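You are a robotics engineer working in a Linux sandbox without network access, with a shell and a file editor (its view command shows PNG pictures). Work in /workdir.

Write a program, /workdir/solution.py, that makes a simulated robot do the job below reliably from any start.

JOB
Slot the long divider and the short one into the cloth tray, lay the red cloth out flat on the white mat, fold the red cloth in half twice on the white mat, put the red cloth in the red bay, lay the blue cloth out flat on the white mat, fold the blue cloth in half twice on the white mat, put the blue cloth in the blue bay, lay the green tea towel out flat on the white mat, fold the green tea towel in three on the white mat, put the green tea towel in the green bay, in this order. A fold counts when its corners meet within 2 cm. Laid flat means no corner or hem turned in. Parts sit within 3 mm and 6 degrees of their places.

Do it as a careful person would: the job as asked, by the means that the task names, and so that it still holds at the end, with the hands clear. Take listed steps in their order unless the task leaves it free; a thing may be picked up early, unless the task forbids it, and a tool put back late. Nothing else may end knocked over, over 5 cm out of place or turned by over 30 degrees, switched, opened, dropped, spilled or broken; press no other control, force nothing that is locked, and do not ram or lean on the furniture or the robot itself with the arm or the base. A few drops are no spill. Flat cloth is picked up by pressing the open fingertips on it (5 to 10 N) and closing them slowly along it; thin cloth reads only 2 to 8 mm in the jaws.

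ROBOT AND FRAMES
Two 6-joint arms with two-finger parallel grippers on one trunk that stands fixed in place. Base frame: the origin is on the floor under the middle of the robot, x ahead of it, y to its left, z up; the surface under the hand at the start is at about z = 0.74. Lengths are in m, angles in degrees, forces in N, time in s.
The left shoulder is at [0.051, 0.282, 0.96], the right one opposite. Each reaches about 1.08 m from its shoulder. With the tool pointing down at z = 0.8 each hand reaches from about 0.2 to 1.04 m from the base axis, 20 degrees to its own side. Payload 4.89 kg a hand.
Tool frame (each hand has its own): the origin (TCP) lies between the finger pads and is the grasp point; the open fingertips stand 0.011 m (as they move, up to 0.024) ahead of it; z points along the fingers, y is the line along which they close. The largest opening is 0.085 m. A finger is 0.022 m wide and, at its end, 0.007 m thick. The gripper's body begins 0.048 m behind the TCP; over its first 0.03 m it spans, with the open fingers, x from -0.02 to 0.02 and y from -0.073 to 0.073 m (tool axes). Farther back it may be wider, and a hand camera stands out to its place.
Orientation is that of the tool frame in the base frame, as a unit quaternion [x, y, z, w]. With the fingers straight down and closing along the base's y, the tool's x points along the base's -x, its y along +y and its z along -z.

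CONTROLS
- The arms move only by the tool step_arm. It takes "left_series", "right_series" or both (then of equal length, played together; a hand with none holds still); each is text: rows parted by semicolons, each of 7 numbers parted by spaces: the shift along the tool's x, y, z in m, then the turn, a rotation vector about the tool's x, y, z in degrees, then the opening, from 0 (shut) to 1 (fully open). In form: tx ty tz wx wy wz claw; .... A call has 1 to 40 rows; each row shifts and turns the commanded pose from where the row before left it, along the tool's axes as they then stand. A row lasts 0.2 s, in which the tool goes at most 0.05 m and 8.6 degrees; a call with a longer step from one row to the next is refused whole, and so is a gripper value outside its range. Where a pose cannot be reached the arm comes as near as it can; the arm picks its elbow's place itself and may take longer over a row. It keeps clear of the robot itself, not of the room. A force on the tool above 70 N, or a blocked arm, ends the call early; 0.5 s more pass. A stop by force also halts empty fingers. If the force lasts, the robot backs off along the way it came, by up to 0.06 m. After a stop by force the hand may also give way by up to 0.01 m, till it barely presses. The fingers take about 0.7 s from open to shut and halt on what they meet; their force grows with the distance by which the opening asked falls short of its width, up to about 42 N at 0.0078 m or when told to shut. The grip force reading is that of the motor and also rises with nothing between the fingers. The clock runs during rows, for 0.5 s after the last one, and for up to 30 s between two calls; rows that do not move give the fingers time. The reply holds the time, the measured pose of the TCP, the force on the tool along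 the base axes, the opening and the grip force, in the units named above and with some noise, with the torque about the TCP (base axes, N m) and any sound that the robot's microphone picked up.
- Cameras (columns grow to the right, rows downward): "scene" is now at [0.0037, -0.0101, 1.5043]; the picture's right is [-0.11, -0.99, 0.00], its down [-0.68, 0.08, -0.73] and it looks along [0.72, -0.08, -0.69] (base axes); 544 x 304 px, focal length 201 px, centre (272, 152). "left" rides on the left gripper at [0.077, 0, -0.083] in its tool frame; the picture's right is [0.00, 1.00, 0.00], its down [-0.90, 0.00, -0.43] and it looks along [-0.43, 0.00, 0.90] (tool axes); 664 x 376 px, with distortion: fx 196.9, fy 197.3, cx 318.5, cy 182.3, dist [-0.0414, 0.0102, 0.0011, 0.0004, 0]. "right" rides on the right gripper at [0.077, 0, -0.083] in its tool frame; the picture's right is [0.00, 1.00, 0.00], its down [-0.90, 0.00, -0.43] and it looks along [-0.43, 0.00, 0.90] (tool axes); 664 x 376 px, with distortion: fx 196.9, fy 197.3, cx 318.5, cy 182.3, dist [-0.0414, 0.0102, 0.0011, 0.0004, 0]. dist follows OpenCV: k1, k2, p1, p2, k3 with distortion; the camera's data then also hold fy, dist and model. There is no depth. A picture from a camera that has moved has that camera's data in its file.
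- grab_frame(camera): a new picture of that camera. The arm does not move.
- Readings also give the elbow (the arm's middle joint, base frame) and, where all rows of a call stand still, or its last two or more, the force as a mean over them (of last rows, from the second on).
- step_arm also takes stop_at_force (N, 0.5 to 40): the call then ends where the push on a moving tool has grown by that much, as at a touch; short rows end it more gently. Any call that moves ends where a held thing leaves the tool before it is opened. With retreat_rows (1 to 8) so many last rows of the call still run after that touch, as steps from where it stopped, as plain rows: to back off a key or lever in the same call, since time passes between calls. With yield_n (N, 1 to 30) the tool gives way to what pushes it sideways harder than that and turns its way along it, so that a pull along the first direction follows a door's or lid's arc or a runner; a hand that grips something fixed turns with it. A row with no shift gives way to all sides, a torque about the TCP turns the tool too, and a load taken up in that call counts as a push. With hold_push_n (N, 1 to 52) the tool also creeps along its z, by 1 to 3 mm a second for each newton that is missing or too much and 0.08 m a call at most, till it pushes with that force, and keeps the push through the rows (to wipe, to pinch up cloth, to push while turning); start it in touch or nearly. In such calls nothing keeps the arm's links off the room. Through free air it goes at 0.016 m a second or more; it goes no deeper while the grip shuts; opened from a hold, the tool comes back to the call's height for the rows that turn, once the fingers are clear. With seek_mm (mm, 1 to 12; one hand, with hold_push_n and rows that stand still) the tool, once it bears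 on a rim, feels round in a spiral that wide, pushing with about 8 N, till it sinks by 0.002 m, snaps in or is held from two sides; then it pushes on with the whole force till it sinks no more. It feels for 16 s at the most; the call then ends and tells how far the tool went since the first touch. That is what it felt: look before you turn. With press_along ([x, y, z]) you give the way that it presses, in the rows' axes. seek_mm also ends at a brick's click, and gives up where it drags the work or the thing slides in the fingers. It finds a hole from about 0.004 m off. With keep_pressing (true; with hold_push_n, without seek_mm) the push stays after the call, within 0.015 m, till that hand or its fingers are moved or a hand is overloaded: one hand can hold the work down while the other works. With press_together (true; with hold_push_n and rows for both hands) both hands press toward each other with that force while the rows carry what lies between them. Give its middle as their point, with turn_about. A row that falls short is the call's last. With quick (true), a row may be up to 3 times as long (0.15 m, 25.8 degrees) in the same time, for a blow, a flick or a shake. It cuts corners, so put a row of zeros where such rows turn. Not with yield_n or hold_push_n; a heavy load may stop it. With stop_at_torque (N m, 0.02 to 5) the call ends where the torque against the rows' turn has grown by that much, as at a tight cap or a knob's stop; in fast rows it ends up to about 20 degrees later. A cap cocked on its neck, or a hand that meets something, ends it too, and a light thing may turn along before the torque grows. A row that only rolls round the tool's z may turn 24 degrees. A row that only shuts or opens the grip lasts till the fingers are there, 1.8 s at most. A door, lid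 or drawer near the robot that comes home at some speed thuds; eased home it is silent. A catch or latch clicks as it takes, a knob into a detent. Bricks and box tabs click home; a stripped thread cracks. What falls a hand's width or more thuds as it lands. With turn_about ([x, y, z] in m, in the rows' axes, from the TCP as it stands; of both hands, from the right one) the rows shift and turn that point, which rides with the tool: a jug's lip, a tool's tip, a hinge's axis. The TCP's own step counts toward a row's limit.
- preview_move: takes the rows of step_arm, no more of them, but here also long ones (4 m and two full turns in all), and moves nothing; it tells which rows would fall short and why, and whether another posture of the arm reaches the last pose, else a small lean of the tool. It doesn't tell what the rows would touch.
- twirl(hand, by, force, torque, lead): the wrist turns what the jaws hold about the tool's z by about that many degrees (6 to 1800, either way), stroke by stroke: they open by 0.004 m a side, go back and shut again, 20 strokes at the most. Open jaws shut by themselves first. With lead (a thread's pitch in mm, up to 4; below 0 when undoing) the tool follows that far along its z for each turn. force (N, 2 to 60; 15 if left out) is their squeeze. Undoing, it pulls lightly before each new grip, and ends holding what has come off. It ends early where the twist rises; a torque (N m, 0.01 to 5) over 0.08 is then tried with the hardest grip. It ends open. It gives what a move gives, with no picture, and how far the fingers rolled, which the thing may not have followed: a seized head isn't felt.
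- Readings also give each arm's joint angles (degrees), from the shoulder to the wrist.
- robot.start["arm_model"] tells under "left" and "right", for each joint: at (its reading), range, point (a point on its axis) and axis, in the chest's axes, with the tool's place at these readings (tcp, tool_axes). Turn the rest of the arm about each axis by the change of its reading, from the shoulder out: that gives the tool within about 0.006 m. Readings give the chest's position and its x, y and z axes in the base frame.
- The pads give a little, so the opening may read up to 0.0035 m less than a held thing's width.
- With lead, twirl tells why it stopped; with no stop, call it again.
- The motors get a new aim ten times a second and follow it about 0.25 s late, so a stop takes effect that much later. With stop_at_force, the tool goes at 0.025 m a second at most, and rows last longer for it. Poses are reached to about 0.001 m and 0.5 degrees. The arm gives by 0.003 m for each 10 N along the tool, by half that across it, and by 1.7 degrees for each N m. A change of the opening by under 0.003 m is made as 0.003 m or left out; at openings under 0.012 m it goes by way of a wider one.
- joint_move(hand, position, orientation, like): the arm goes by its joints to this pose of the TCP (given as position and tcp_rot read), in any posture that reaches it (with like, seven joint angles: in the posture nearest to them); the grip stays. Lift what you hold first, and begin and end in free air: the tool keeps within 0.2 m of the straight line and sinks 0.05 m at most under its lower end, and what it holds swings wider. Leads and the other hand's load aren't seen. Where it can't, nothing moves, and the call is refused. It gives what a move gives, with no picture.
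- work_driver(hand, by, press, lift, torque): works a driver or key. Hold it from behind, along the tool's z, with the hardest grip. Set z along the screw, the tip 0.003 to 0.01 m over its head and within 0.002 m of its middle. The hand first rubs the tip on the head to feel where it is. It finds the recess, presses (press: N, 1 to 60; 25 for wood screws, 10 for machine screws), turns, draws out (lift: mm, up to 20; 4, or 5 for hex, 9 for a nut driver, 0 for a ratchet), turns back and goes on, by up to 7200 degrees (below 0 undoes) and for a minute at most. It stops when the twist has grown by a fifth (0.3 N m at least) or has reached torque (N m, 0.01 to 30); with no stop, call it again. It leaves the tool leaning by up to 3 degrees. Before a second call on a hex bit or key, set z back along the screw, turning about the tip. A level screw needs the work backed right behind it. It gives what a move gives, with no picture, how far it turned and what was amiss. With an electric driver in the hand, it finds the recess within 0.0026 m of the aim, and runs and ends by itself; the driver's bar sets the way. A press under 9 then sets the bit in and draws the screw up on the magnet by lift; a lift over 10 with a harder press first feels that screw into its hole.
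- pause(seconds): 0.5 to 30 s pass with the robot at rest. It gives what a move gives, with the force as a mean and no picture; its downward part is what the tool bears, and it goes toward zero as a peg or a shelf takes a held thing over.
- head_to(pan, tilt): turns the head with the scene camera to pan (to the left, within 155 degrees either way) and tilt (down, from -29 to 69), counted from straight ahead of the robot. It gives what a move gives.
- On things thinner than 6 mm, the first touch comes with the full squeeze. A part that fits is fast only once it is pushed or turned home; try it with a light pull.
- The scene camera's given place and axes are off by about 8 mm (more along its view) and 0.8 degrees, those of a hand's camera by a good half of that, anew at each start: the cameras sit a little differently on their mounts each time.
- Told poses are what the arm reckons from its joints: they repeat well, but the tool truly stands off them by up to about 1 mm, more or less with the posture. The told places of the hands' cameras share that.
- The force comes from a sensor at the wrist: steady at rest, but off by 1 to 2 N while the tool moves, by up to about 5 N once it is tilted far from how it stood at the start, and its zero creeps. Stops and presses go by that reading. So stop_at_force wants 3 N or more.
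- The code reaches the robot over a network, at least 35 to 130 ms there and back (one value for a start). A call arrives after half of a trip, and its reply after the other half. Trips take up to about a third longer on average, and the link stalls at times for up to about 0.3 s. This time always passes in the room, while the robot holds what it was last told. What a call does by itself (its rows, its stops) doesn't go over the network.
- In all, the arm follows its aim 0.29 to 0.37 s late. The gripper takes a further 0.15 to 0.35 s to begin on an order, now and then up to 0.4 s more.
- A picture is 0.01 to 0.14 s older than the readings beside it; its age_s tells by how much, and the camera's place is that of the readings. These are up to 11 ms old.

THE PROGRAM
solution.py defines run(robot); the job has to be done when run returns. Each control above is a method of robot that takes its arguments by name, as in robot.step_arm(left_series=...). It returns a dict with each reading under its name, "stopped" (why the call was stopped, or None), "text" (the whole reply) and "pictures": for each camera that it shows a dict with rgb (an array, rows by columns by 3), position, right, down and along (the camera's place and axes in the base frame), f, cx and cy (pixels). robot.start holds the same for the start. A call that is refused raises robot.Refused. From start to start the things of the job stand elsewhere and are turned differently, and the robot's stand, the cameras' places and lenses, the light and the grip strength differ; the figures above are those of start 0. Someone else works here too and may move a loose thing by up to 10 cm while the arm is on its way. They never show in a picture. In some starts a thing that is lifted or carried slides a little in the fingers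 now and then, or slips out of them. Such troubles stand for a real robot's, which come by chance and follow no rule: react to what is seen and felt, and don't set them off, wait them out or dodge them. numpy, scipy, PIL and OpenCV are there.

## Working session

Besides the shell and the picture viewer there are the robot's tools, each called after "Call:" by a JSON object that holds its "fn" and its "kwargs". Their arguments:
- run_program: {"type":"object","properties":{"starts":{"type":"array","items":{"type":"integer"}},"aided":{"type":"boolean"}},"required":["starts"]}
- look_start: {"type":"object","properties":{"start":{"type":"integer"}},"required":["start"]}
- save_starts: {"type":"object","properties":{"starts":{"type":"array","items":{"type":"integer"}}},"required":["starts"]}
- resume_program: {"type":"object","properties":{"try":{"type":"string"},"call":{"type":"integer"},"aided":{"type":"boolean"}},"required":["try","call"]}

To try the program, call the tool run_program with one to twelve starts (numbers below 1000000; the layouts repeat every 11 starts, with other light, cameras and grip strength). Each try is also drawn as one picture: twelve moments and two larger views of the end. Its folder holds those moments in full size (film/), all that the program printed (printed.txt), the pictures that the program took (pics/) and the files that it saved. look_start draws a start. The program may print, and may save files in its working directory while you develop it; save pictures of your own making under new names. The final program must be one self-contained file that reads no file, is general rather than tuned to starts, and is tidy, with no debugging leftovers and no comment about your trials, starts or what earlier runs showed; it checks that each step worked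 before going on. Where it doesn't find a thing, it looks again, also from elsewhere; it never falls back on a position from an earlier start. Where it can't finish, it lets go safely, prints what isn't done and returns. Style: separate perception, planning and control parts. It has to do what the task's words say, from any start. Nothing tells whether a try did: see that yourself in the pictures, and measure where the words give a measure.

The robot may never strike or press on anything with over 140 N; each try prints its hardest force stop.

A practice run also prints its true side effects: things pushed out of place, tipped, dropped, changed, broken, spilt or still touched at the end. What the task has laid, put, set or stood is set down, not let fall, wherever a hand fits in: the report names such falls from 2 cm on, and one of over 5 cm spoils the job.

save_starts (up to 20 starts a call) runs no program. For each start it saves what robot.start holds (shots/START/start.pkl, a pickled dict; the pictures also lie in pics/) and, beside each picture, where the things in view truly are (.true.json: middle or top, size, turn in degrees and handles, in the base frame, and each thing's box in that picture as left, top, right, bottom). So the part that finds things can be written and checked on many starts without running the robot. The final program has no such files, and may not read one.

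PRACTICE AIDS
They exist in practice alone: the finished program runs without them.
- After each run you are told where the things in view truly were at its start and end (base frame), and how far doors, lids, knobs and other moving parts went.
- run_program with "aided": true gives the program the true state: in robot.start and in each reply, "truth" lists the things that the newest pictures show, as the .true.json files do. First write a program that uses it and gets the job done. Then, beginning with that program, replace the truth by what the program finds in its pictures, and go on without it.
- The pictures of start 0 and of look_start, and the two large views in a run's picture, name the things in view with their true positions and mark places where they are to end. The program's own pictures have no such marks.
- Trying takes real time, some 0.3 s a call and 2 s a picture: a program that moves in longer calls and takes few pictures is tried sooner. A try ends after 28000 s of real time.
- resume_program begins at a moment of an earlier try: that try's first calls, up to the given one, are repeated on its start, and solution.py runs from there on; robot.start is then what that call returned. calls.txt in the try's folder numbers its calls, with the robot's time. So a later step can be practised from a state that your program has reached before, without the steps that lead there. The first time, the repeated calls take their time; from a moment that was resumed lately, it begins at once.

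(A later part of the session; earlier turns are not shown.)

Call:
{"fn": "run_program", "kwargs": {"starts": [110,112,113,114,115,117,118,119,120,121,123,130], "aided": true}}

```text
start 110: the program ran to its end; ended at 694 s after 407 calls; force stops 0; side effects: none; picture: runs/040_start110/film.png
truly, at the start (base frame, m): long divider middle [1.071, 0.129, 0.765], turned 50.0 degrees; short divider middle [0.936, 0.209, 0.771], turned -85.0 degrees; red cloth middle [0.74, 0.204, 0.755], its own corners [[0.727, 0.285, 0.741], [0.707, 0.188, 0.753], [0.7, 0.096, 0.743], [0.718, 0.15, 0.743]], 27% lying open; white mat top [0.74, -0.08, 0.742], turned -90.0 degrees; red bay top [0.692, -0.37, 0.744], turned -90.0 degrees; blue cloth middle [0.834, 0.211, 0.757], its own corners [[0.847, 0.188, 0.741], [0.799, 0.135, 0.75], [0.886, 0.243, 0.766], [0.883, 0.247, 0.741]], 18% lying open; blue bay top [0.692, -0.53, 0.744], turned -90.0 degrees; green tea towel middle [0.708, 0.374, 0.757], its own corners [[0.766, 0.448, 0.751], [0.744, 0.371, 0.741], [0.687, 0.29, 0.745], [0.659, 0.414, 0.741]], 21% lying open; green bay top [0.851, -0.45, 0.744], turned -90.0 degrees; cloth tray middle [0.77, -0.45, 0.757], turned -90.0 degrees; red tape gun middle [0.764, 0.554, 0.769], turned 10.0 degrees
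truly, at the end (base frame, m): long divider middle [0.773, -0.451, 0.769], turned -90.0 degrees; short divider middle [0.896, 0.208, 0.753], turned -95.0 degrees; red cloth middle [0.74, 0.204, 0.755], its own corners [[0.727, 0.285, 0.741], [0.708, 0.188, 0.753], [0.7, 0.096, 0.743], [0.718, 0.15, 0.743]], 27% lying open; white mat top [0.74, -0.08, 0.742], turned -90.0 degrees; red bay top [0.692, -0.37, 0.744], turned -90.0 degrees; blue cloth middle [0.83, 0.211, 0.757], its own corners [[0.847, 0.188, 0.741], [0.798, 0.134, 0.75], [0.865, 0.247, 0.777], [0.88, 0.251, 0.741]], 17% lying open; blue bay top [0.692, -0.53, 0.744], turned -90.0 degrees; green tea towel middle [0.708, 0.374, 0.757], its own corners [[0.766, 0.448, 0.751], [0.744, 0.371, 0.741], [0.687, 0.29, 0.745], [0.659, 0.414, 0.741]], 21% lying open; green bay top [0.851, -0.45, 0.744], turned -90.0 degrees; cloth tray middle [0.77, -0.45, 0.757], turned -90.0 degrees; red tape gun middle [0.764, 0.554, 0.769], turned 10.0 degrees
Stopped because the short divider was not found. Not done: slot in the short divider; lay out, fold and stow the red cloth; lay out, fold and stow the blue cloth; lay out, fold and stow the green tea towel.

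start 112: the program ran to its end; ended at 2547 s after 1030 calls; force stops 0; side effects: none; picture: runs/040_start112/film.png
truly, at the start (base frame, m): long divider middle [1.031, 0.042, 0.771], turned -63.0 degrees; short divider middle [0.992, 0.022, 0.771], turned -63.0 degrees; red cloth middle [0.696, 0.089, 0.758], its own corners [[0.679, 0.156, 0.741], [0.662, 0.058, 0.741], [0.71, -0.012, 0.743], [0.782, 0.037, 0.743]], 29% lying open; white mat top [0.74, -0.18, 0.742], turned -90.0 degrees; red bay top [0.692, -0.47, 0.744], turned -90.0 degrees; blue cloth middle [0.811, 0.104, 0.759], its own corners [[0.837, 0.093, 0.741], [0.747, 0.033, 0.741], [0.911, 0.165, 0.741], [0.812, 0.191, 0.741]], 33% lying open; blue bay top [0.692, -0.63, 0.744], turned -90.0 degrees; green tea towel middle [0.708, 0.274, 0.757], its own corners [[0.766, 0.348, 0.751], [0.744, 0.271, 0.741], [0.687, 0.19, 0.745], [0.659, 0.314, 0.741]], 21% lying open; green bay top [0.851, -0.55, 0.744], turned -90.0 degrees; cloth tray middle [0.77, -0.55, 0.757], turned -90.0 degrees; red tape gun middle [0.764, 0.454, 0.769], turned 10.0 degrees
truly, at the end (base frame, m): long divider middle [0.775, -0.551, 0.769], turned -90.0 degrees; short divider middle [0.693, -0.551, 0.769], turned 0.0 degrees; red cloth middle [0.7, -0.465, 0.749], its own corners [[0.638, -0.409, 0.758], [0.646, -0.416, 0.747], [0.641, -0.408, 0.745], [0.645, -0.407, 0.76]], 26% lying open; white mat top [0.74, -0.18, 0.742], turned -90.0 degrees; red bay top [0.693, -0.47, 0.744], turned -90.0 degrees; blue cloth middle [0.699, -0.627, 0.75], its own corners [[0.641, -0.573, 0.756], [0.634, -0.581, 0.752], [0.632, -0.575, 0.745], [0.652, -0.584, 0.756]], 26% lying open; blue bay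 top [0.693, -0.63, 0.744], turned -90.0 degrees; green tea towel middle [0.721, -0.159, 0.745], its own corners [[0.608, -0.331, 0.748], [0.844, -0.325, 0.749], [0.824, 0.017, 0.757], [0.617, -0.006, 0.743]], 89% lying open; green bay top [0.852, -0.55, 0.744], turned -90.0 degrees; cloth tray middle [0.771, -0.55, 0.757], turned -90.0 degrees; divider stand middle [1.015, 0.034, 0.751], turned -63.0 degrees
truly, parts that move: brown carton right bottom flap turns from 90 (shut) to 0 (open) degrees: -0 at the start, -0 to -0 on the way, -0 at the end; brown carton back bottom flap turns from 90 (shut) to 0 (open) degrees: 0 at the start, 0 to 0 on the way, 0 at the end; brown carton right wall turns from 90 (shut) to 0 (open) degrees: 2 at the start, 2 to 2 on the way, 2 at the end; brown carton right top flap turns from 90 (shut) to 0 (open) degrees: -0 at the start, -0 to -0 on the way, -0 at the end; brown carton back wall turns from 90 (shut) to 0 (open) degrees: 178 at the start, 178 to 178 on the way, 178 at the end; brown carton back top flap turns from 90 (shut) to 0 (open) degrees: 0 at the start, 0 to 0 on the way, 0 at the end

start 113: the program ran to its end; ended at 1294 s after 559 calls; force stops 0; side effects: none; picture: runs/040_start113/film.png
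truly, at the start (base frame, m): long divider middle [1.009, 0.194, 0.771], turned -65.0 degrees; short divider middle [0.969, 0.175, 0.771], turned -65.0 degrees; red cloth middle [0.712, 0.169, 0.758], its own corners [[0.68, 0.255, 0.741], [0.686, 0.144, 0.749], [0.688, 0.086, 0.743], [0.794, 0.113, 0.741]], 29% lying open; white mat top [0.74, -0.08, 0.742], turned -90.0 degrees; red bay top [0.692, -0.37, 0.744], turned -90.0 degrees; blue cloth middle [0.818, 0.21, 0.755], its own corners [[0.849, 0.194, 0.741], [0.799, 0.12, 0.764], [0.832, 0.149, 0.747], [0.861, 0.31, 0.741]], 31% lying open; blue bay top [0.692, -0.53, 0.744], turned -90.0 degrees; green tea towel middle [0.708, 0.374, 0.757], its own corners [[0.766, 0.448, 0.751], [0.744, 0.371, 0.741], [0.687, 0.29, 0.745], [0.659, 0.414, 0.741]], 21% lying open; green bay top [0.851, -0.45, 0.744], turned -90.0 degrees; cloth tray middle [0.77, -0.45, 0.757], turned -90.0 degrees; red tape gun middle [0.764, 0.554, 0.769], turned 10.0 degrees
truly, at the end (base frame, m): long divider middle [0.774, -0.45, 0.769], turned 90.0 degrees; short divider middle [0.693, -0.45, 0.769], turned -180.0 degrees; red cloth middle [0.694, -0.365, 0.749], its own corners [[0.639, -0.311, 0.754], [0.629, -0.317, 0.752], [0.631, -0.309, 0.749], [0.632, -0.305, 0.745]], 27% lying open; white mat top [0.74, -0.08, 0.742], turned -90.0 degrees; red bay top [0.693, -0.37, 0.744], turned -90.0 degrees; blue cloth middle [0.694, -0.524, 0.749], its own corners [[0.632, -0.471, 0.749], [0.63, -0.478, 0.747], [0.631, -0.468, 0.746], [0.639, -0.469, 0.753]], 26% lying open; blue bay top [0.693, -0.53, 0.744], turned -90.0 degrees; green tea towel middle [0.845, -0.451, 0.752], its own corners [[0.913, -0.336, 0.745], [0.883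, -0.497, 0.753], [0.796, -0.58, 0.761], [0.805, -0.356, 0.763]], 33% lying open; green bay top [0.852, -0.45, 0.744], turned -90.0 degrees; cloth tray middle [0.77, -0.45, 0.757], turned -90.0 degrees; red tape gun middle [0.764, 0.554, 0.769], turned 10.0 degrees
truly, parts that move: brown carton right wall turns from 90 (shut) to 0 (open) degrees: 2 at the start, 2 to 2 on the way, 2 at the end; brown carton right bottom flap turns from 90 (shut) to 0 (open) degrees: -0 at the start, -0 to -0 on the way, -0 at the end; brown carton right top flap turns from 90 (shut) to 0 (open) degrees: -0 at the start, -0 to -0 on the way, -0 at the end; brown carton back wall turns from 90 (shut) to 0 (open) degrees: 178 at the start, 178 to 178 on the way, 178 at the end; brown carton back bottom flap turns from 90 (shut) to 0 (open) degrees: 0 at the start, 0 to 0 on the way, 0 at the end; brown carton back top flap turns from 90 (shut) to 0 (open) degrees: 0 at the start, 0 to 0 on the way, 0 at the end

start 114: the program ran to its end; ended at 1764 s after 740 calls; force stops 0; side effects: none; picture: runs/040_start114/film.png
truly, at the start (base frame, m): long divider middle [0.964, 0.29, 0.765], turned -94.0 degrees; short divider middle [1.058, 0.19, 0.771], turned -108.0 degrees; red cloth middle [0.724, 0.211, 0.756], its own corners [[0.654, 0.31, 0.741], [0.669, 0.197, 0.744], [0.707, 0.13, 0.743], [0.776, 0.168, 0.741]], 29% lying open; white mat top [0.74, -0.03, 0.742], turned -90.0 degrees; red bay top [0.692, -0.32, 0.744], turned -90.0 degrees; blue cloth middle [0.834, 0.261, 0.757], its own corners [[0.847, 0.238, 0.741], [0.8, 0.185, 0.749], [0.885, 0.293, 0.766], [0.883, 0.297, 0.741]], 18% lying open; blue bay top [0.692, -0.48, 0.744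], turned -90.0 degrees; green tea towel middle [0.668, 0.404, 0.755], its own corners [[0.723, 0.518, 0.741], [0.706, 0.408, 0.741], [0.713, 0.331, 0.745], [0.593, 0.381, 0.741]], 30% lying open; green bay top [0.851, -0.4, 0.744], turned -90.0 degrees; cloth tray middle [0.77, -0.4, 0.757], turned -90.0 degrees; red tape gun middle [0.764, 0.604, 0.769], turned 10.0 degrees
truly, at the end (base frame, m): long divider middle [0.774, -0.4, 0.769], turned 90.0 degrees; short divider middle [0.692, -0.4, 0.769], turned 0.0 degrees; red cloth middle [0.698, -0.317, 0.749], its own corners [[0.644, -0.255, 0.753], [0.632, -0.278, 0.751], [0.636, -0.261, 0.756], [0.64, -0.257, 0.751]], 28% lying open; white mat top [0.74, -0.03, 0.742], turned -90.0 degrees; red bay top [0.693, -0.32, 0.744], turned -90.0 degrees; blue cloth middle [0.699, -0.474, 0.75], its own corners [[0.654, -0.423, 0.75], [0.644, -0.418, 0.747], [0.635, -0.414, 0.745], [0.647, -0.419, 0.76]], 26% lying open; blue bay top [0.693, -0.48, 0.744], turned -90.0 degrees; green tea towel middle [0.856, -0.406, 0.749], its own corners [[0.914, -0.524, 0.745], [0.909, -0.284, 0.745], [0.813, -0.282, 0.76], [0.809, -0.514, 0.763]], 33% lying open; green bay top [0.852, -0.4, 0.744], turned -90.0 degrees; cloth tray middle [0.77, -0.4, 0.757], turned -90.0 degrees
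truly, parts that move: brown carton right bottom flap turns from 90 (shut) to 0 (open) degrees: -0 at the start, -0 to -0 on the way, -0 at the end; brown carton right wall turns from 90 (shut) to 0 (open) degrees: 2 at the start, 2 to 2 on the way, 2 at the end; brown carton back bottom flap turns from 90 (shut) to 0 (open) degrees: 0 at the start, 0 to 0 on the way, 0 at the end; brown carton back wall turns from 90 (shut) to 0 (open) degrees: 178 at the start, 178 to 178 on the way, 178 at the end; brown carton right top flap turns from 90 (shut) to 0 (open) degrees: -0 at the start, -0 to -0 on the way, -0 at the end; brown carton back top flap turns from 90 (shut) to 0 (open) degrees: 0 at the start, 0 to 0 on the way, 0 at the end

start 115: the program ran to its end; ended at 2205 s after 1006 calls; force stops 2, the hardest at 76 N; side effects: green cloth on the floor; picture: runs/040_start115/film.png
truly, at the start (base frame, m): long divider middle [0.984, 0.158, 0.771], turned -92.0 degrees; short divider middle [0.94, 0.16, 0.771], turned -92.0 degrees; red cloth middle [0.719, 0.172, 0.759], its own corners [[0.639, 0.229, 0.741], [0.685, 0.151, 0.741], [0.685, 0.099, 0.743], [0.734, 0.131, 0.786]], 20% lying open; white mat top [0.74, -0.08, 0.742], turned -90.0 degrees; red bay top [0.692, -0.37, 0.744], turned -90.0 degrees; blue cloth middle [0.825, 0.197, 0.759], its own corners [[0.859, 0.17, 0.741], [0.796, 0.126, 0.741], [0.876, 0.153, 0.771], [0.856, 0.305, 0.741]], 31% lying open; blue bay top [0.692, -0.53, 0.744], turned -90.0 degrees; green tea towel middle [0.745, 0.355, 0.757], its own corners [[0.807, 0.461, 0.741], [0.788, 0.353, 0.741], [0.783, 0.287, 0.743], [0.66, 0.357, 0.741]], 28% lying open; green bay top [0.851, -0.45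, 0.744], turned -90.0 degrees; cloth tray middle [0.77, -0.45, 0.757], turned -90.0 degrees
truly, at the end (base frame, m): long divider middle [0.769, -0.359, 0.77], turned 40.0 degrees; short divider middle [0.717, -0.298, 0.771], turned 130.0 degrees; red cloth middle [0.899, -0.144, 0.754], its own corners [[1.01, -0.15, 0.763], [0.961, -0.114, 0.751], [0.832, -0.087, 0.748], [0.835, -0.117, 0.776]], 24% lying open; white mat top [0.74, -0.08, 0.742], turned -90.0 degrees; red bay top [0.778, -0.245, 0.746], turned -140.0 degrees; blue cloth middle [0.657, -0.342, 0.751], its own corners [[0.666, -0.255, 0.747], [0.672, -0.268, 0.754], [0.664, -0.265, 0.757], [0.655, -0.262, 0.755]], 27% lying open; blue bay top [0.655, -0.347, 0.745], turned -140.0 degrees; green tea towel middle [0.549, -0.175, 0.017], its own corners [[0.594, -0.249, 0.01], [0.456, -0.257, 0.001], [0.589, -0.24, 0.001], [0.581, -0.157, 0.011]], 31% lying open; green bay top [0.819, -0.418, 0.745], turned -140.0 degrees; cloth tray middle [0.766, -0.356, 0.759], turned -140.0 degrees; red tape gun middle [0.764, 0.554, 0.769], turned 10.0 degrees
truly, parts that move: brown carton right bottom flap turns from 90 (shut) to 0 (open) degrees: -0 at the start, -0 to -0 on the way, -0 at the end; brown carton right wall turns from 90 (shut) to 0 (open) degrees: 2 at the start, 2 to 2 on the way, 2 at the end; brown carton back bottom flap turns from 90 (shut) to 0 (open) degrees: 0 at the start, 0 to 0 on the way, 0 at the end; brown carton right top flap turns from 90 (shut) to 0 (open) degrees: -0 at the start, -0 to -0 on the way, -0 at the end; brown carton back wall turns from 90 (shut) to 0 (open) degrees: 178 at the start, 178 to 178 on the way, 178 at the end; brown carton back top flap turns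 from 90 (shut) to 0 (open) degrees: 0 at the start, 0 to 0 on the way, 0 at the end
Stopped because the green tea towel was not found. Not done: lay out, fold and stow the green tea towel.

start 117: the program ran to its end; ended at 1449 s after 646 calls; force stops 0; side effects: none; picture: runs/040_start117/film.png
truly, at the start (base frame, m): long divider middle [1.073, 0.195, 0.765], turned 78.0 degrees; short divider middle [0.93, 0.202, 0.771], turned -92.0 degrees; red cloth middle [0.732, 0.199, 0.759], its own corners [[0.698, 0.301, 0.741], [0.682, 0.187, 0.745], [0.708, 0.09, 0.743], [0.753, 0.208, 0.795]], 26% lying open; white mat top [0.74, -0.08, 0.742], turned -90.0 degrees; red bay top [0.692, -0.37, 0.744], turned -90.0 degrees; blue cloth middle [0.834, 0.211, 0.757], its own corners [[0.847, 0.188, 0.741], [0.799, 0.135, 0.75], [0.885, 0.243, 0.766], [0.883, 0.247, 0.741]], 18% lying open; blue bay top [0.692, -0.53, 0.744], turned -90.0 degrees; green tea towel middle [0.708, 0.374, 0.757], its own corners [[0.766, 0.448, 0.751], [0.744, 0.371, 0.741], [0.686, 0.29, 0.748], [0.659, 0.414, 0.741]], 21% lying open; green bay top [0.851, -0.45, 0.744], turned -90.0 degrees; cloth tray middle [0.77, -0.45, 0.757], turned -90.0 degrees; red tape gun middle [0.764, 0.554, 0.769], turned 10.0 degrees
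truly, at the end (base frame, m): long divider middle [0.772, -0.45, 0.769], turned -90.0 degrees; short divider middle [0.691, -0.45, 0.769], turned 180.0 degrees; red cloth middle [0.693, -0.365, 0.75], its own corners [[0.634, -0.309, 0.746], [0.63, -0.316, 0.754], [0.629, -0.313, 0.764], [0.646, -0.307, 0.768]], 26% lying open; white mat top [0.74, -0.08, 0.742], turned -90.0 degrees; red bay top [0.691, -0.37, 0.744], turned -90.0 degrees; blue cloth middle [0.69, -0.524, 0.752], its own corners [[0.636, -0.468, 0.746], [0.636, -0.468, 0.758], [0.635, -0.47, 0.77], [0.633, -0.472, 0.745]], 25% lying open; blue bay top [0.691, -0.53, 0.744], turned -90.0 degrees; green tea towel middle [0.853, -0.455, 0.748], its own corners [[0.788, -0.572, 0.745], [0.798, -0.335, 0.758], [0.901, -0.329, 0.745], [0.902, -0.566, 0.754]], 35% lying open; green bay top [0.85, -0.45, 0.744], turned -90.0 degrees; cloth tray middle [0.768, -0.45, 0.757], turned -90.0 degrees; red tape gun middle [0.764, 0.554, 0.769], turned 10.0 degrees
truly, parts that move: brown carton right wall turns from 90 (shut) to 0 (open) degrees: 2 at the start, 2 to 2 on the way, 2 at the end; brown carton right bottom flap turns from 90 (shut) to 0 (open) degrees: -0 at the start, -0 to -0 on the way, -0 at the end; brown carton back wall turns from 90 (shut) to 0 (open) degrees: 178 at the start, 178 to 178 on the way, 178 at the end; brown carton right top flap turns from 90 (shut) to 0 (open) degrees: -0 at the start, -0 to -0 on the way, -0 at the end; brown carton back bottom flap turns from 90 (shut) to 0 (open) degrees: 0 at the start, 0 to 0 on the way, 0 at the end; brown carton back top flap turns from 90 (shut) to 0 (open) degrees: 0 at the start, 0 to 0 on the way, 0 at the end

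start 118: the program ran to its end; ended at 1940 s after 920 calls; force stops 0; side effects: none; picture: runs/040_start118/film.png
truly, at the start (base frame, m): long divider middle [1.109, 0.263, 0.765], turned -86.0 degrees; short divider middle [0.933, 0.28, 0.771], turned -90.0 degrees; red cloth middle [0.724, 0.215, 0.757], its own corners [[0.718, 0.293, 0.741], [0.666, 0.246, 0.746], [0.695, 0.102, 0.743], [0.747, 0.192, 0.786]], 32% lying open; white mat top [0.74, -0.03, 0.742], turned -90.0 degrees; red bay top [0.692, -0.32, 0.744], turned -90.0 degrees; blue cloth middle [0.834, 0.261, 0.757], its own corners [[0.847, 0.238, 0.741], [0.799, 0.185, 0.75], [0.886, 0.293, 0.766], [0.883, 0.297, 0.741]], 18% lying open; blue bay top [0.692, -0.48, 0.744], turned -90.0 degrees; green tea towel middle [0.651, 0.398, 0.754], its own corners [[0.726, 0.495, 0.741], [0.696, 0.396, 0.741], [0.686, 0.339, 0.741], [0.591, 0.402, 0.741]], 31% lying open; green bay top [0.851, -0.4, 0.744], turned -90.0 degrees; cloth tray middle [0.77, -0.4, 0.757], turned -90.0 degrees
truly, at the end (base frame, m): long divider middle [0.775, -0.399, 0.769], turned 90.0 degrees; short divider middle [0.693, -0.4, 0.769], turned 180.0 degrees; red cloth middle [0.691, -0.318, 0.75], its own corners [[0.656, -0.267, 0.776], [0.644, -0.258, 0.752], [0.637, -0.26, 0.751], [0.643, -0.29, 0.75]], 26% lying open; white mat top [0.74, -0.03, 0.742], turned -90.0 degrees; red bay top [0.693, -0.32, 0.744], turned -90.0 degrees; blue cloth middle [0.69, -0.476, 0.749], its own corners [[0.638, -0.418, 0.756], [0.637, -0.417, 0.745], [0.633, -0.417, 0.746], [0.633, -0.42, 0.751]], 26% lying open; blue bay top [0.693, -0.48, 0.744], turned -90.0 degrees; green tea towel middle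 [0.851, -0.406, 0.748], its own corners [[0.895, -0.524, 0.745], [0.9, -0.283, 0.745], [0.81, -0.283, 0.761], [0.812, -0.513, 0.751]], 35% lying open; green bay top [0.852, -0.4, 0.744], turned -90.0 degrees; cloth tray middle [0.77, -0.4, 0.757], turned -90.0 degrees
truly, parts that move: brown carton right bottom flap turns from 90 (shut) to 0 (open) degrees: -0 at the start, -0 to -0 on the way, -0 at the end; brown carton right wall turns from 90 (shut) to 0 (open) degrees: 2 at the start, 2 to 2 on the way, 2 at the end; brown carton back bottom flap turns from 90 (shut) to 0 (open) degrees: 0 at the start, 0 to 0 on the way, 0 at the end; brown carton back wall turns from 90 (shut) to 0 (open) degrees: 178 at the start, 178 to 178 on the way, 178 at the end; brown carton right top flap turns from 90 (shut) to 0 (open) degrees: -0 at the start, -0 to -0 on the way, -0 at the end

start 119: the program ran to its end; ended at 1938 s after 802 calls; force stops 0; side effects: none; picture: runs/040_start119/film.png
truly, at the start (base frame, m): long divider middle [0.978, -0.108, 0.771], turned -81.0 degrees; short divider middle [0.935, -0.114, 0.771], turned -81.0 degrees; red cloth middle [0.714, -0.136, 0.758], its own corners [[0.706, -0.046, 0.741], [0.668, -0.136, 0.743], [0.642, -0.228, 0.745], [0.762, -0.203, 0.755]], 32% lying open; white mat top [0.74, -0.38, 0.742], turned -90.0 degrees; red bay top [0.692, -0.67, 0.744], turned -90.0 degrees; blue cloth middle [0.808, -0.114, 0.756], its own corners [[0.84, -0.118, 0.742], [0.772, -0.189, 0.741], [0.868, -0.154, 0.746], [0.822, 0.001, 0.741]], 29% lying open; blue bay top [0.692, -0.83, 0.744], turned -90.0 degrees; green tea towel middle [0.708, 0.074, 0.757], its own corners [[0.766, 0.148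, 0.751], [0.744, 0.071, 0.741], [0.687, -0.01, 0.745], [0.659, 0.114, 0.741]], 21% lying open; green bay top [0.851, -0.75, 0.744], turned -90.0 degrees; red tape gun middle [0.764, 0.254, 0.769], turned 10.0 degrees; cloth tray middle [0.77, -0.75, 0.757], turned -90.0 degrees; divider stand middle [0.957, -0.111, 0.751], turned -81.0 degrees
truly, at the end (base frame, m): long divider middle [0.773, -0.75, 0.769], turned -90.0 degrees; short divider middle [0.692, -0.75, 0.769], turned 0.0 degrees; red cloth middle [0.69, -0.664, 0.751], its own corners [[0.635, -0.609, 0.754], [0.63, -0.615, 0.757], [0.626, -0.606, 0.745], [0.639, -0.607, 0.758]], 27% lying open; white mat top [0.74, -0.38, 0.742], turned -90.0 degrees; red bay top [0.692, -0.67, 0.744], turned -90.0 degrees; blue cloth middle [0.696, -0.826, 0.75], its own corners [[0.646, -0.77, 0.759], [0.634, -0.773, 0.751], [0.633, -0.775, 0.753], [0.657, -0.789, 0.751]], 26% lying open; blue bay top [0.692, -0.83, 0.744], turned -90.0 degrees; green tea towel middle [0.849, -0.744, 0.753], its own corners [[0.791, -0.868, 0.745], [0.8, -0.636, 0.766], [0.904, -0.632, 0.745], [0.904, -0.825, 0.745]], 33% lying open; green bay top [0.851, -0.75, 0.744], turned -90.0 degrees; brown carton right bottom flap middle [0.648, 0.45, 0.746], turned to -0.0 degrees (shut 90.0, open 0.0); brown carton back bottom flap middle [0.644, 0.48, 0.753], turned to 0.0 degrees (shut 90.0, open 0.0); brown carton right wall middle [0.73, 0.45, 0.746], turned to 2.0 degrees (shut 90.0, open 0.0); brown carton back wall middle [0.73, 0.48, 0.753], turned to 178.0 degrees (shut 90.0, open 0.0); red tape gun middle [0.764, 0.254, 0.769], turned 10.0 degrees; brown carton front bottom flap middle [0.644, 0.62, 0.744], turned to 0.0 degrees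 (shut 90.0, open 0.0); brown carton left bottom flap middle [0.648, 0.65, 0.75], turned to 0.0 degrees (shut 90.0, open 0.0)
truly, parts that move: brown carton right bottom flap turns from 90 (shut) to 0 (open) degrees: -0 at the start, -0 to -0 on the way, -0 at the end; brown carton back bottom flap turns from 90 (shut) to 0 (open) degrees: 0 at the start, 0 to 0 on the way, 0 at the end; brown carton right wall turns from 90 (shut) to 0 (open) degrees: 2 at the start, 2 to 2 on the way, 2 at the end; brown carton back wall turns from 90 (shut) to 0 (open) degrees: 178 at the start, 178 to 178 on the way, 178 at the end; brown carton front bottom flap turns from 90 (shut) to 0 (open) degrees: 0 at the start, 0 to 0 on the way, 0 at the end; brown carton left bottom flap turns from 90 (shut) to 0 (open) degrees: 0 at the start, 0 to 0 on the way, 0 at the end; brown carton back top flap turns from 90 (shut) to 0 (open) degrees: 0 at the start, 0 to 0 on the way, 0 at the end; brown carton right top flap turns from 90 (shut) to 0 (open) degrees: -0 at the start, -0 to -0 on the way, -0 at the end

start 120: the program ran to its end; ended at 230 s after 114 calls; force stops 0; side effects: none; picture: runs/040_start120/film.png
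truly, at the start (base frame, m): long divider middle [1.098, 0.28, 0.765], turned -104.0 degrees; short divider middle [0.93, 0.21, 0.771], turned -93.0 degrees; red cloth middle [0.737, 0.203, 0.758], its own corners [[0.707, 0.264, 0.741], [0.702, 0.155, 0.751], [0.731, 0.088, 0.743], [0.716, 0.186, 0.781]], 25% lying open; white mat top [0.74, -0.08, 0.742], turned -90.0 degrees; red bay top [0.692, -0.37, 0.744], turned -90.0 degrees; blue cloth middle [0.834, 0.211, 0.757], its own corners [[0.847, 0.188, 0.741], [0.799, 0.135, 0.75], [0.886, 0.243, 0.766], [0.883, 0.247, 0.741]], 18% lying open; blue bay top [0.692, -0.53, 0.744], turned -90.0 degrees; green tea towel middle [0.708, 0.374, 0.757], its own corners [[0.766, 0.448, 0.751], [0.744, 0.371, 0.741], [0.687, 0.29, 0.745], [0.659, 0.414, 0.741]], 21% lying open; green bay top [0.851, -0.45, 0.744], turned -90.0 degrees; cloth tray middle [0.77, -0.45, 0.757], turned -90.0 degrees
truly, at the end (base frame, m): long divider middle [0.74, -0.079, 0.767], turned 90.0 degrees; short divider middle [0.93, 0.21, 0.771], turned -93.0 degrees; red cloth middle [0.737, 0.203, 0.758], its own corners [[0.707, 0.264, 0.741], [0.702, 0.155, 0.751], [0.731, 0.088, 0.743], [0.716, 0.186, 0.781]], 25% lying open; white mat top [0.74, -0.08, 0.742], turned -90.0 degrees; red bay top [0.692, -0.37, 0.744], turned -90.0 degrees; blue cloth middle [0.834, 0.211, 0.757], its own corners [[0.847, 0.188, 0.741], [0.799, 0.135, 0.75], [0.886, 0.243, 0.766], [0.883, 0.247, 0.741]], 18% lying open; blue bay top [0.692, -0.53, 0.744], turned -90.0 degrees; green tea towel middle [0.708, 0.374, 0.757], its own corners [[0.766, 0.448, 0.751], [0.744, 0.371, 0.741], [0.687, 0.29, 0.745], [0.659, 0.414, 0.741]], 21% lying open;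 green bay top [0.851, -0.45, 0.744], turned -90.0 degrees; cloth tray middle [0.77, -0.45, 0.757], turned -90.0 degrees; red tape gun middle [0.764, 0.554, 0.769], turned 10.0 degrees
Stopped because the fingers met something on their way to the long divider. Not done: slot in the long divider; slot in the short divider; lay out, fold and stow the red cloth; lay out, fold and stow the blue cloth; lay out, fold and stow the green tea towel.

start 121: the program ran to its end; ended at 1323 s after 570 calls; force stops 0; side effects: none; picture: runs/040_start121/film.png
truly, at the start (base frame, m): long divider middle [1.071, 0.129, 0.765], turned 50.0 degrees; short divider middle [0.936, 0.209, 0.771], turned -85.0 degrees; red cloth middle [0.74, 0.204, 0.755], its own corners [[0.727, 0.285, 0.741], [0.707, 0.188, 0.753], [0.7, 0.096, 0.743], [0.718, 0.15, 0.743]], 27% lying open; white mat top [0.74, -0.08, 0.742], turned -90.0 degrees; red bay top [0.692, -0.37, 0.744], turned -90.0 degrees; blue cloth middle [0.834, 0.211, 0.757], its own corners [[0.847, 0.188, 0.741], [0.799, 0.135, 0.75], [0.886, 0.243, 0.766], [0.883, 0.247, 0.741]], 18% lying open; blue bay top [0.692, -0.53, 0.744], turned -90.0 degrees; green tea towel middle [0.708, 0.374, 0.757], its own corners [[0.766, 0.448, 0.751], [0.744, 0.371, 0.741], [0.687, 0.29, 0.745], [0.659, 0.414, 0.741]], 21% lying open; green bay top [0.851, -0.45, 0.744], turned -90.0 degrees; red tape gun middle [0.764, 0.554, 0.769], turned 10.0 degrees
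truly, at the end (base frame, m): long divider middle [0.775, -0.449, 0.769], turned -90.0 degrees; short divider middle [0.693, -0.448, 0.769], turned -1.0 degrees; red cloth middle [0.695, -0.366, 0.75], its own corners [[0.634, -0.311, 0.751], [0.633, -0.317, 0.75], [0.639, -0.3, 0.745], [0.635, -0.31, 0.753]], 27% lying open; white mat top [0.74, -0.08, 0.742], turned -90.0 degrees; red bay top [0.694, -0.368, 0.744], turned -90.0 degrees; blue cloth middle [0.696, -0.524, 0.749], its own corners [[0.637, -0.464, 0.748], [0.64, -0.469, 0.757], [0.642, -0.465, 0.756], [0.638, -0.464, 0.746]], 26% lying open; blue bay top [0.693, -0.528, 0.744], turned -90.0 degrees; green tea towel middle [0.849, -0.45, 0.748], its own corners [[0.913, -0.326, 0.745], [0.894, -0.553, 0.759], [0.781, -0.574, 0.757], [0.798, -0.336, 0.76]], 34% lying open; green bay top [0.852, -0.449, 0.744], turned -90.0 degrees; cloth tray middle [0.771, -0.448, 0.757], turned -90.0 degrees; red tape gun middle [0.764, 0.554, 0.769], turned 10.0 degrees
truly, parts that move: brown carton right wall turns from 90 (shut) to 0 (open) degrees: 2 at the start, 2 to 2 on the way, 2 at the end; brown carton right bottom flap turns from 90 (shut) to 0 (open) degrees: -0 at the start, -0 to -0 on the way, -0 at the end; brown carton right top flap turns from 90 (shut) to 0 (open) degrees: -0 at the start, -0 to -0 on the way, -0 at the end; brown carton back wall turns from 90 (shut) to 0 (open) degrees: 178 at the start, 178 to 178 on the way, 178 at the end; brown carton back bottom flap turns from 90 (shut) to 0 (open) degrees: 0 at the start, 0 to 0 on the way, 0 at the end; brown carton back top flap turns from 90 (shut) to 0 (open) degrees: 0 at the start, 0 to 0 on the way, 0 at the end

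start 123: the program ran to its end; ended at 2643 s after 1124 calls; force stops 0; side effects: none; picture: runs/040_start123/film.png
truly, at the start (base frame, m): long divider middle [1.031, 0.042, 0.771], turned -63.0 degrees; short divider middle [0.992, 0.022, 0.771], turned -63.0 degrees; red cloth middle [0.696, 0.089, 0.758], its own corners [[0.679, 0.156, 0.741], [0.662, 0.058, 0.741], [0.71, -0.012, 0.743], [0.782, 0.037, 0.743]], 29% lying open; white mat top [0.74, -0.18, 0.742], turned -90.0 degrees; red bay top [0.692, -0.47, 0.744], turned -90.0 degrees; blue cloth middle [0.811, 0.104, 0.759], its own corners [[0.837, 0.093, 0.741], [0.747, 0.033, 0.741], [0.911, 0.165, 0.741], [0.812, 0.191, 0.741]], 33% lying open; blue bay top [0.692, -0.63, 0.744], turned -90.0 degrees; green tea towel middle [0.708, 0.274, 0.757], its own corners [[0.766, 0.348, 0.751], [0.744, 0.271, 0.741], [0.687, 0.19, 0.745], [0.659, 0.314, 0.741]], 21% lying open; green bay top [0.851, -0.55, 0.744], turned -90.0 degrees; cloth tray middle [0.77, -0.55, 0.757], turned -90.0 degrees; red tape gun middle [0.764, 0.454, 0.769], turned 10.0 degrees
truly, at the end (base frame, m): long divider middle [0.776, -0.548, 0.769], turned -90.0 degrees; short divider middle [0.694, -0.548, 0.769], turned -180.0 degrees; red cloth middle [0.699, -0.464, 0.749], its own corners [[0.637, -0.405, 0.75], [0.646, -0.408, 0.757], [0.642, -0.408, 0.753], [0.633, -0.413, 0.75]], 27% lying open; white mat top [0.74, -0.18, 0.742], turned -90.0 degrees; red bay top [0.694, -0.469, 0.744], turned -90.0 degrees; blue cloth middle [0.698, -0.624, 0.75], its own corners [[0.641, -0.569, 0.76], [0.666, -0.578, 0.75], [0.642, -0.565, 0.765], [0.64, -0.569, 0.763]], 25% lying open; blue bay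 top [0.694, -0.629, 0.744], turned -90.0 degrees; green tea towel middle [0.743, -0.17, 0.745], its own corners [[0.848, -0.339, 0.752], [0.647, -0.33, 0.753], [0.627, 0.004, 0.743], [0.859, -0.013, 0.758]], 93% lying open; green bay top [0.853, -0.549, 0.744], turned -90.0 degrees; cloth tray middle [0.772, -0.549, 0.757], turned -90.0 degrees; divider stand middle [1.01, 0.031, 0.751], turned -63.0 degrees
truly, parts that move: brown carton right bottom flap turns from 90 (shut) to 0 (open) degrees: -0 at the start, -0 to -0 on the way, -0 at the end; brown carton back bottom flap turns from 90 (shut) to 0 (open) degrees: 0 at the start, 0 to 0 on the way, 0 at the end; brown carton right wall turns from 90 (shut) to 0 (open) degrees: 2 at the start, 2 to 2 on the way, 2 at the end; brown carton back wall turns from 90 (shut) to 0 (open) degrees: 178 at the start, 178 to 178 on the way, 178 at the end; brown carton right top flap turns from 90 (shut) to 0 (open) degrees: -0 at the start, -0 to -0 on the way, -0 at the end; brown carton back top flap turns from 90 (shut) to 0 (open) degrees: 0 at the start, 0 to 0 on the way, 0 at the end

start 130: the program ran to its end; ended at 2582 s after 1072 calls; force stops 1, the hardest at 86 N; side effects: none; picture: runs/040_start130/film.png
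truly, at the start (base frame, m): long divider middle [0.978, -0.108, 0.771], turned -81.0 degrees; short divider middle [0.935, -0.114, 0.771], turned -81.0 degrees; red cloth middle [0.714, -0.136, 0.758], its own corners [[0.706, -0.046, 0.741], [0.668, -0.136, 0.743], [0.642, -0.228, 0.745], [0.762, -0.203, 0.755]], 32% lying open; white mat top [0.74, -0.38, 0.742], turned -90.0 degrees; red bay top [0.692, -0.67, 0.744], turned -90.0 degrees; blue cloth middle [0.808, -0.114, 0.756], its own corners [[0.84, -0.118, 0.742], [0.772, -0.189, 0.741], [0.868, -0.154, 0.746], [0.822, 0.001, 0.741]], 29% lying open; blue bay top [0.692, -0.83, 0.744], turned -90.0 degrees; green tea towel middle [0.708, 0.074, 0.757], its own corners [[0.766, 0.148, 0.751], [0.744, 0.071, 0.741], [0.687, -0.01, 0.745], [0.659, 0.114, 0.741]], 21% lying open; green bay top [0.851, -0.75, 0.744], turned -90.0 degrees; red tape gun middle [0.764, 0.254, 0.769], turned 10.0 degrees
truly, at the end (base frame, m): long divider middle [0.775, -0.751, 0.769], turned -90.0 degrees; short divider middle [0.693, -0.751, 0.769], turned 0.0 degrees; red cloth middle [0.694, -0.665, 0.749], its own corners [[0.632, -0.617, 0.75], [0.634, -0.611, 0.753], [0.633, -0.605, 0.752], [0.64, -0.612, 0.758]], 27% lying open; white mat top [0.74, -0.38, 0.742], turned -90.0 degrees; red bay top [0.693, -0.67, 0.744], turned -90.0 degrees; blue cloth middle [0.688, -0.826, 0.749], its own corners [[0.628, -0.77, 0.757], [0.627, -0.769, 0.747], [0.628, -0.768, 0.745], [0.637, -0.767, 0.751]], 26% lying open; blue bay top [0.693, -0.83, 0.744], turned -90.0 degrees; green tea towel middle [0.816, -0.308, 0.749], its own corners [[0.935, -0.348, 0.748], [0.802, -0.15, 0.741], [0.717, -0.425, 0.757], [0.842, -0.396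, 0.746]], 48% lying open; green bay top [0.852, -0.75, 0.744], turned -90.0 degrees; cloth tray middle [0.771, -0.75, 0.757], turned -90.0 degrees; divider stand middle [0.96, -0.11, 0.751], turned -82.0 degrees
truly, parts that move: brown carton right bottom flap turns from 90 (shut) to 0 (open) degrees: -0 at the start, -0 to -0 on the way, -0 at the end; brown carton back bottom flap turns from 90 (shut) to 0 (open) degrees: 0 at the start, 0 to 0 on the way, 0 at the end; brown carton right wall turns from 90 (shut) to 0 (open) degrees: 2 at the start, 2 to 2 on the way, 2 at the end; brown carton back wall turns from 90 (shut) to 0 (open) degrees: 178 at the start, 178 to 178 on the way, 178 at the end; brown carton front bottom flap turns from 90 (shut) to 0 (open) degrees: 0 at the start, 0 to 0 on the way, 0 at the end; brown carton left bottom flap turns from 90 (shut) to 0 (open) degrees: 0 at the start, 0 to 0 on the way, 0 at the end; brown carton back top flap turns from 90 (shut) to 0 (open) degrees: 0 at the start, 0 to 0 on the way, 0 at the end; brown carton right top flap turns from 90 (shut) to 0 (open) degrees: -0 at the start, -0 to -0 on the way, -0 at the end
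```

```bash
cd /workdir; ls dev | tr '\n' ' '; echo; ls runs | tail -30 | tr '\n' ' '; wc -l dev/p[0-9]*.py
```

```text
base0.py build.sh dbg.py devlib.py draw.py ed.py fake.py fake2.py fe.py folds.py fpics.py g.py kin.py l.sh last.sh load.py mkset.py mont.py odd.sh old_p2b.py old_p3b.py old_p5.py p0_head.py p1_geom.py p2_cam.py p2b_cloth.py p2c_bench.py p2d_parts.py p3_plan.py p3a_parts.py p3b_cloth.py p3c_moves.py p3c_rim.py p3d_strategy.py p4_ctl.py p4b_mover.py p4c_parts.py p5_cloth.py p6_job.py pstat.py res.sh rows.py seq.py st.py sum.sh t1.py t2.py tw.py x10.py x11.py x12.py x13.py x14.py x15.py x16.py x17.py x18.py x19.py x2.py x20.py x21.py x3.py x4.py x5.py x6.py x7.py x8.py x9.py xc.py xe.py xf.py xv.py zoom.py 
033_start7 034_start7 035_start7 036_start7 037_start7 038_start110 038_start111 038_start112 038_start113 038_start114 038_start115 038_start117 038_start118 038_start119 038_start120 038_start123 038_start130 039_start7 040_start110 040_start112 040_start113 040_start114 040_start115 040_start117 040_start118 040_start119 040_start120 040_start121 040_start123 040_start130     26 dev/p0_head.py
   153 dev/p1_geom.py
    90 dev/p2_cam.py
   189 dev/p2b_cloth.py
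   139 dev/p2c_bench.py
   253 dev/p2d_parts.py
   128 dev/p3_plan.py
   199 dev/p3a_parts.py
   138 dev/p3b_cloth.py
   310 dev/p3c_moves.py
   156 dev/p3c_rim.py
   119 dev/p3d_strategy.py
    95 dev/p4_ctl.py
    82 dev/p4b_mover.py
   289 dev/p4c_parts.py
   363 dev/p5_cloth.py
    28 dev/p6_job.py
  2757 total
```

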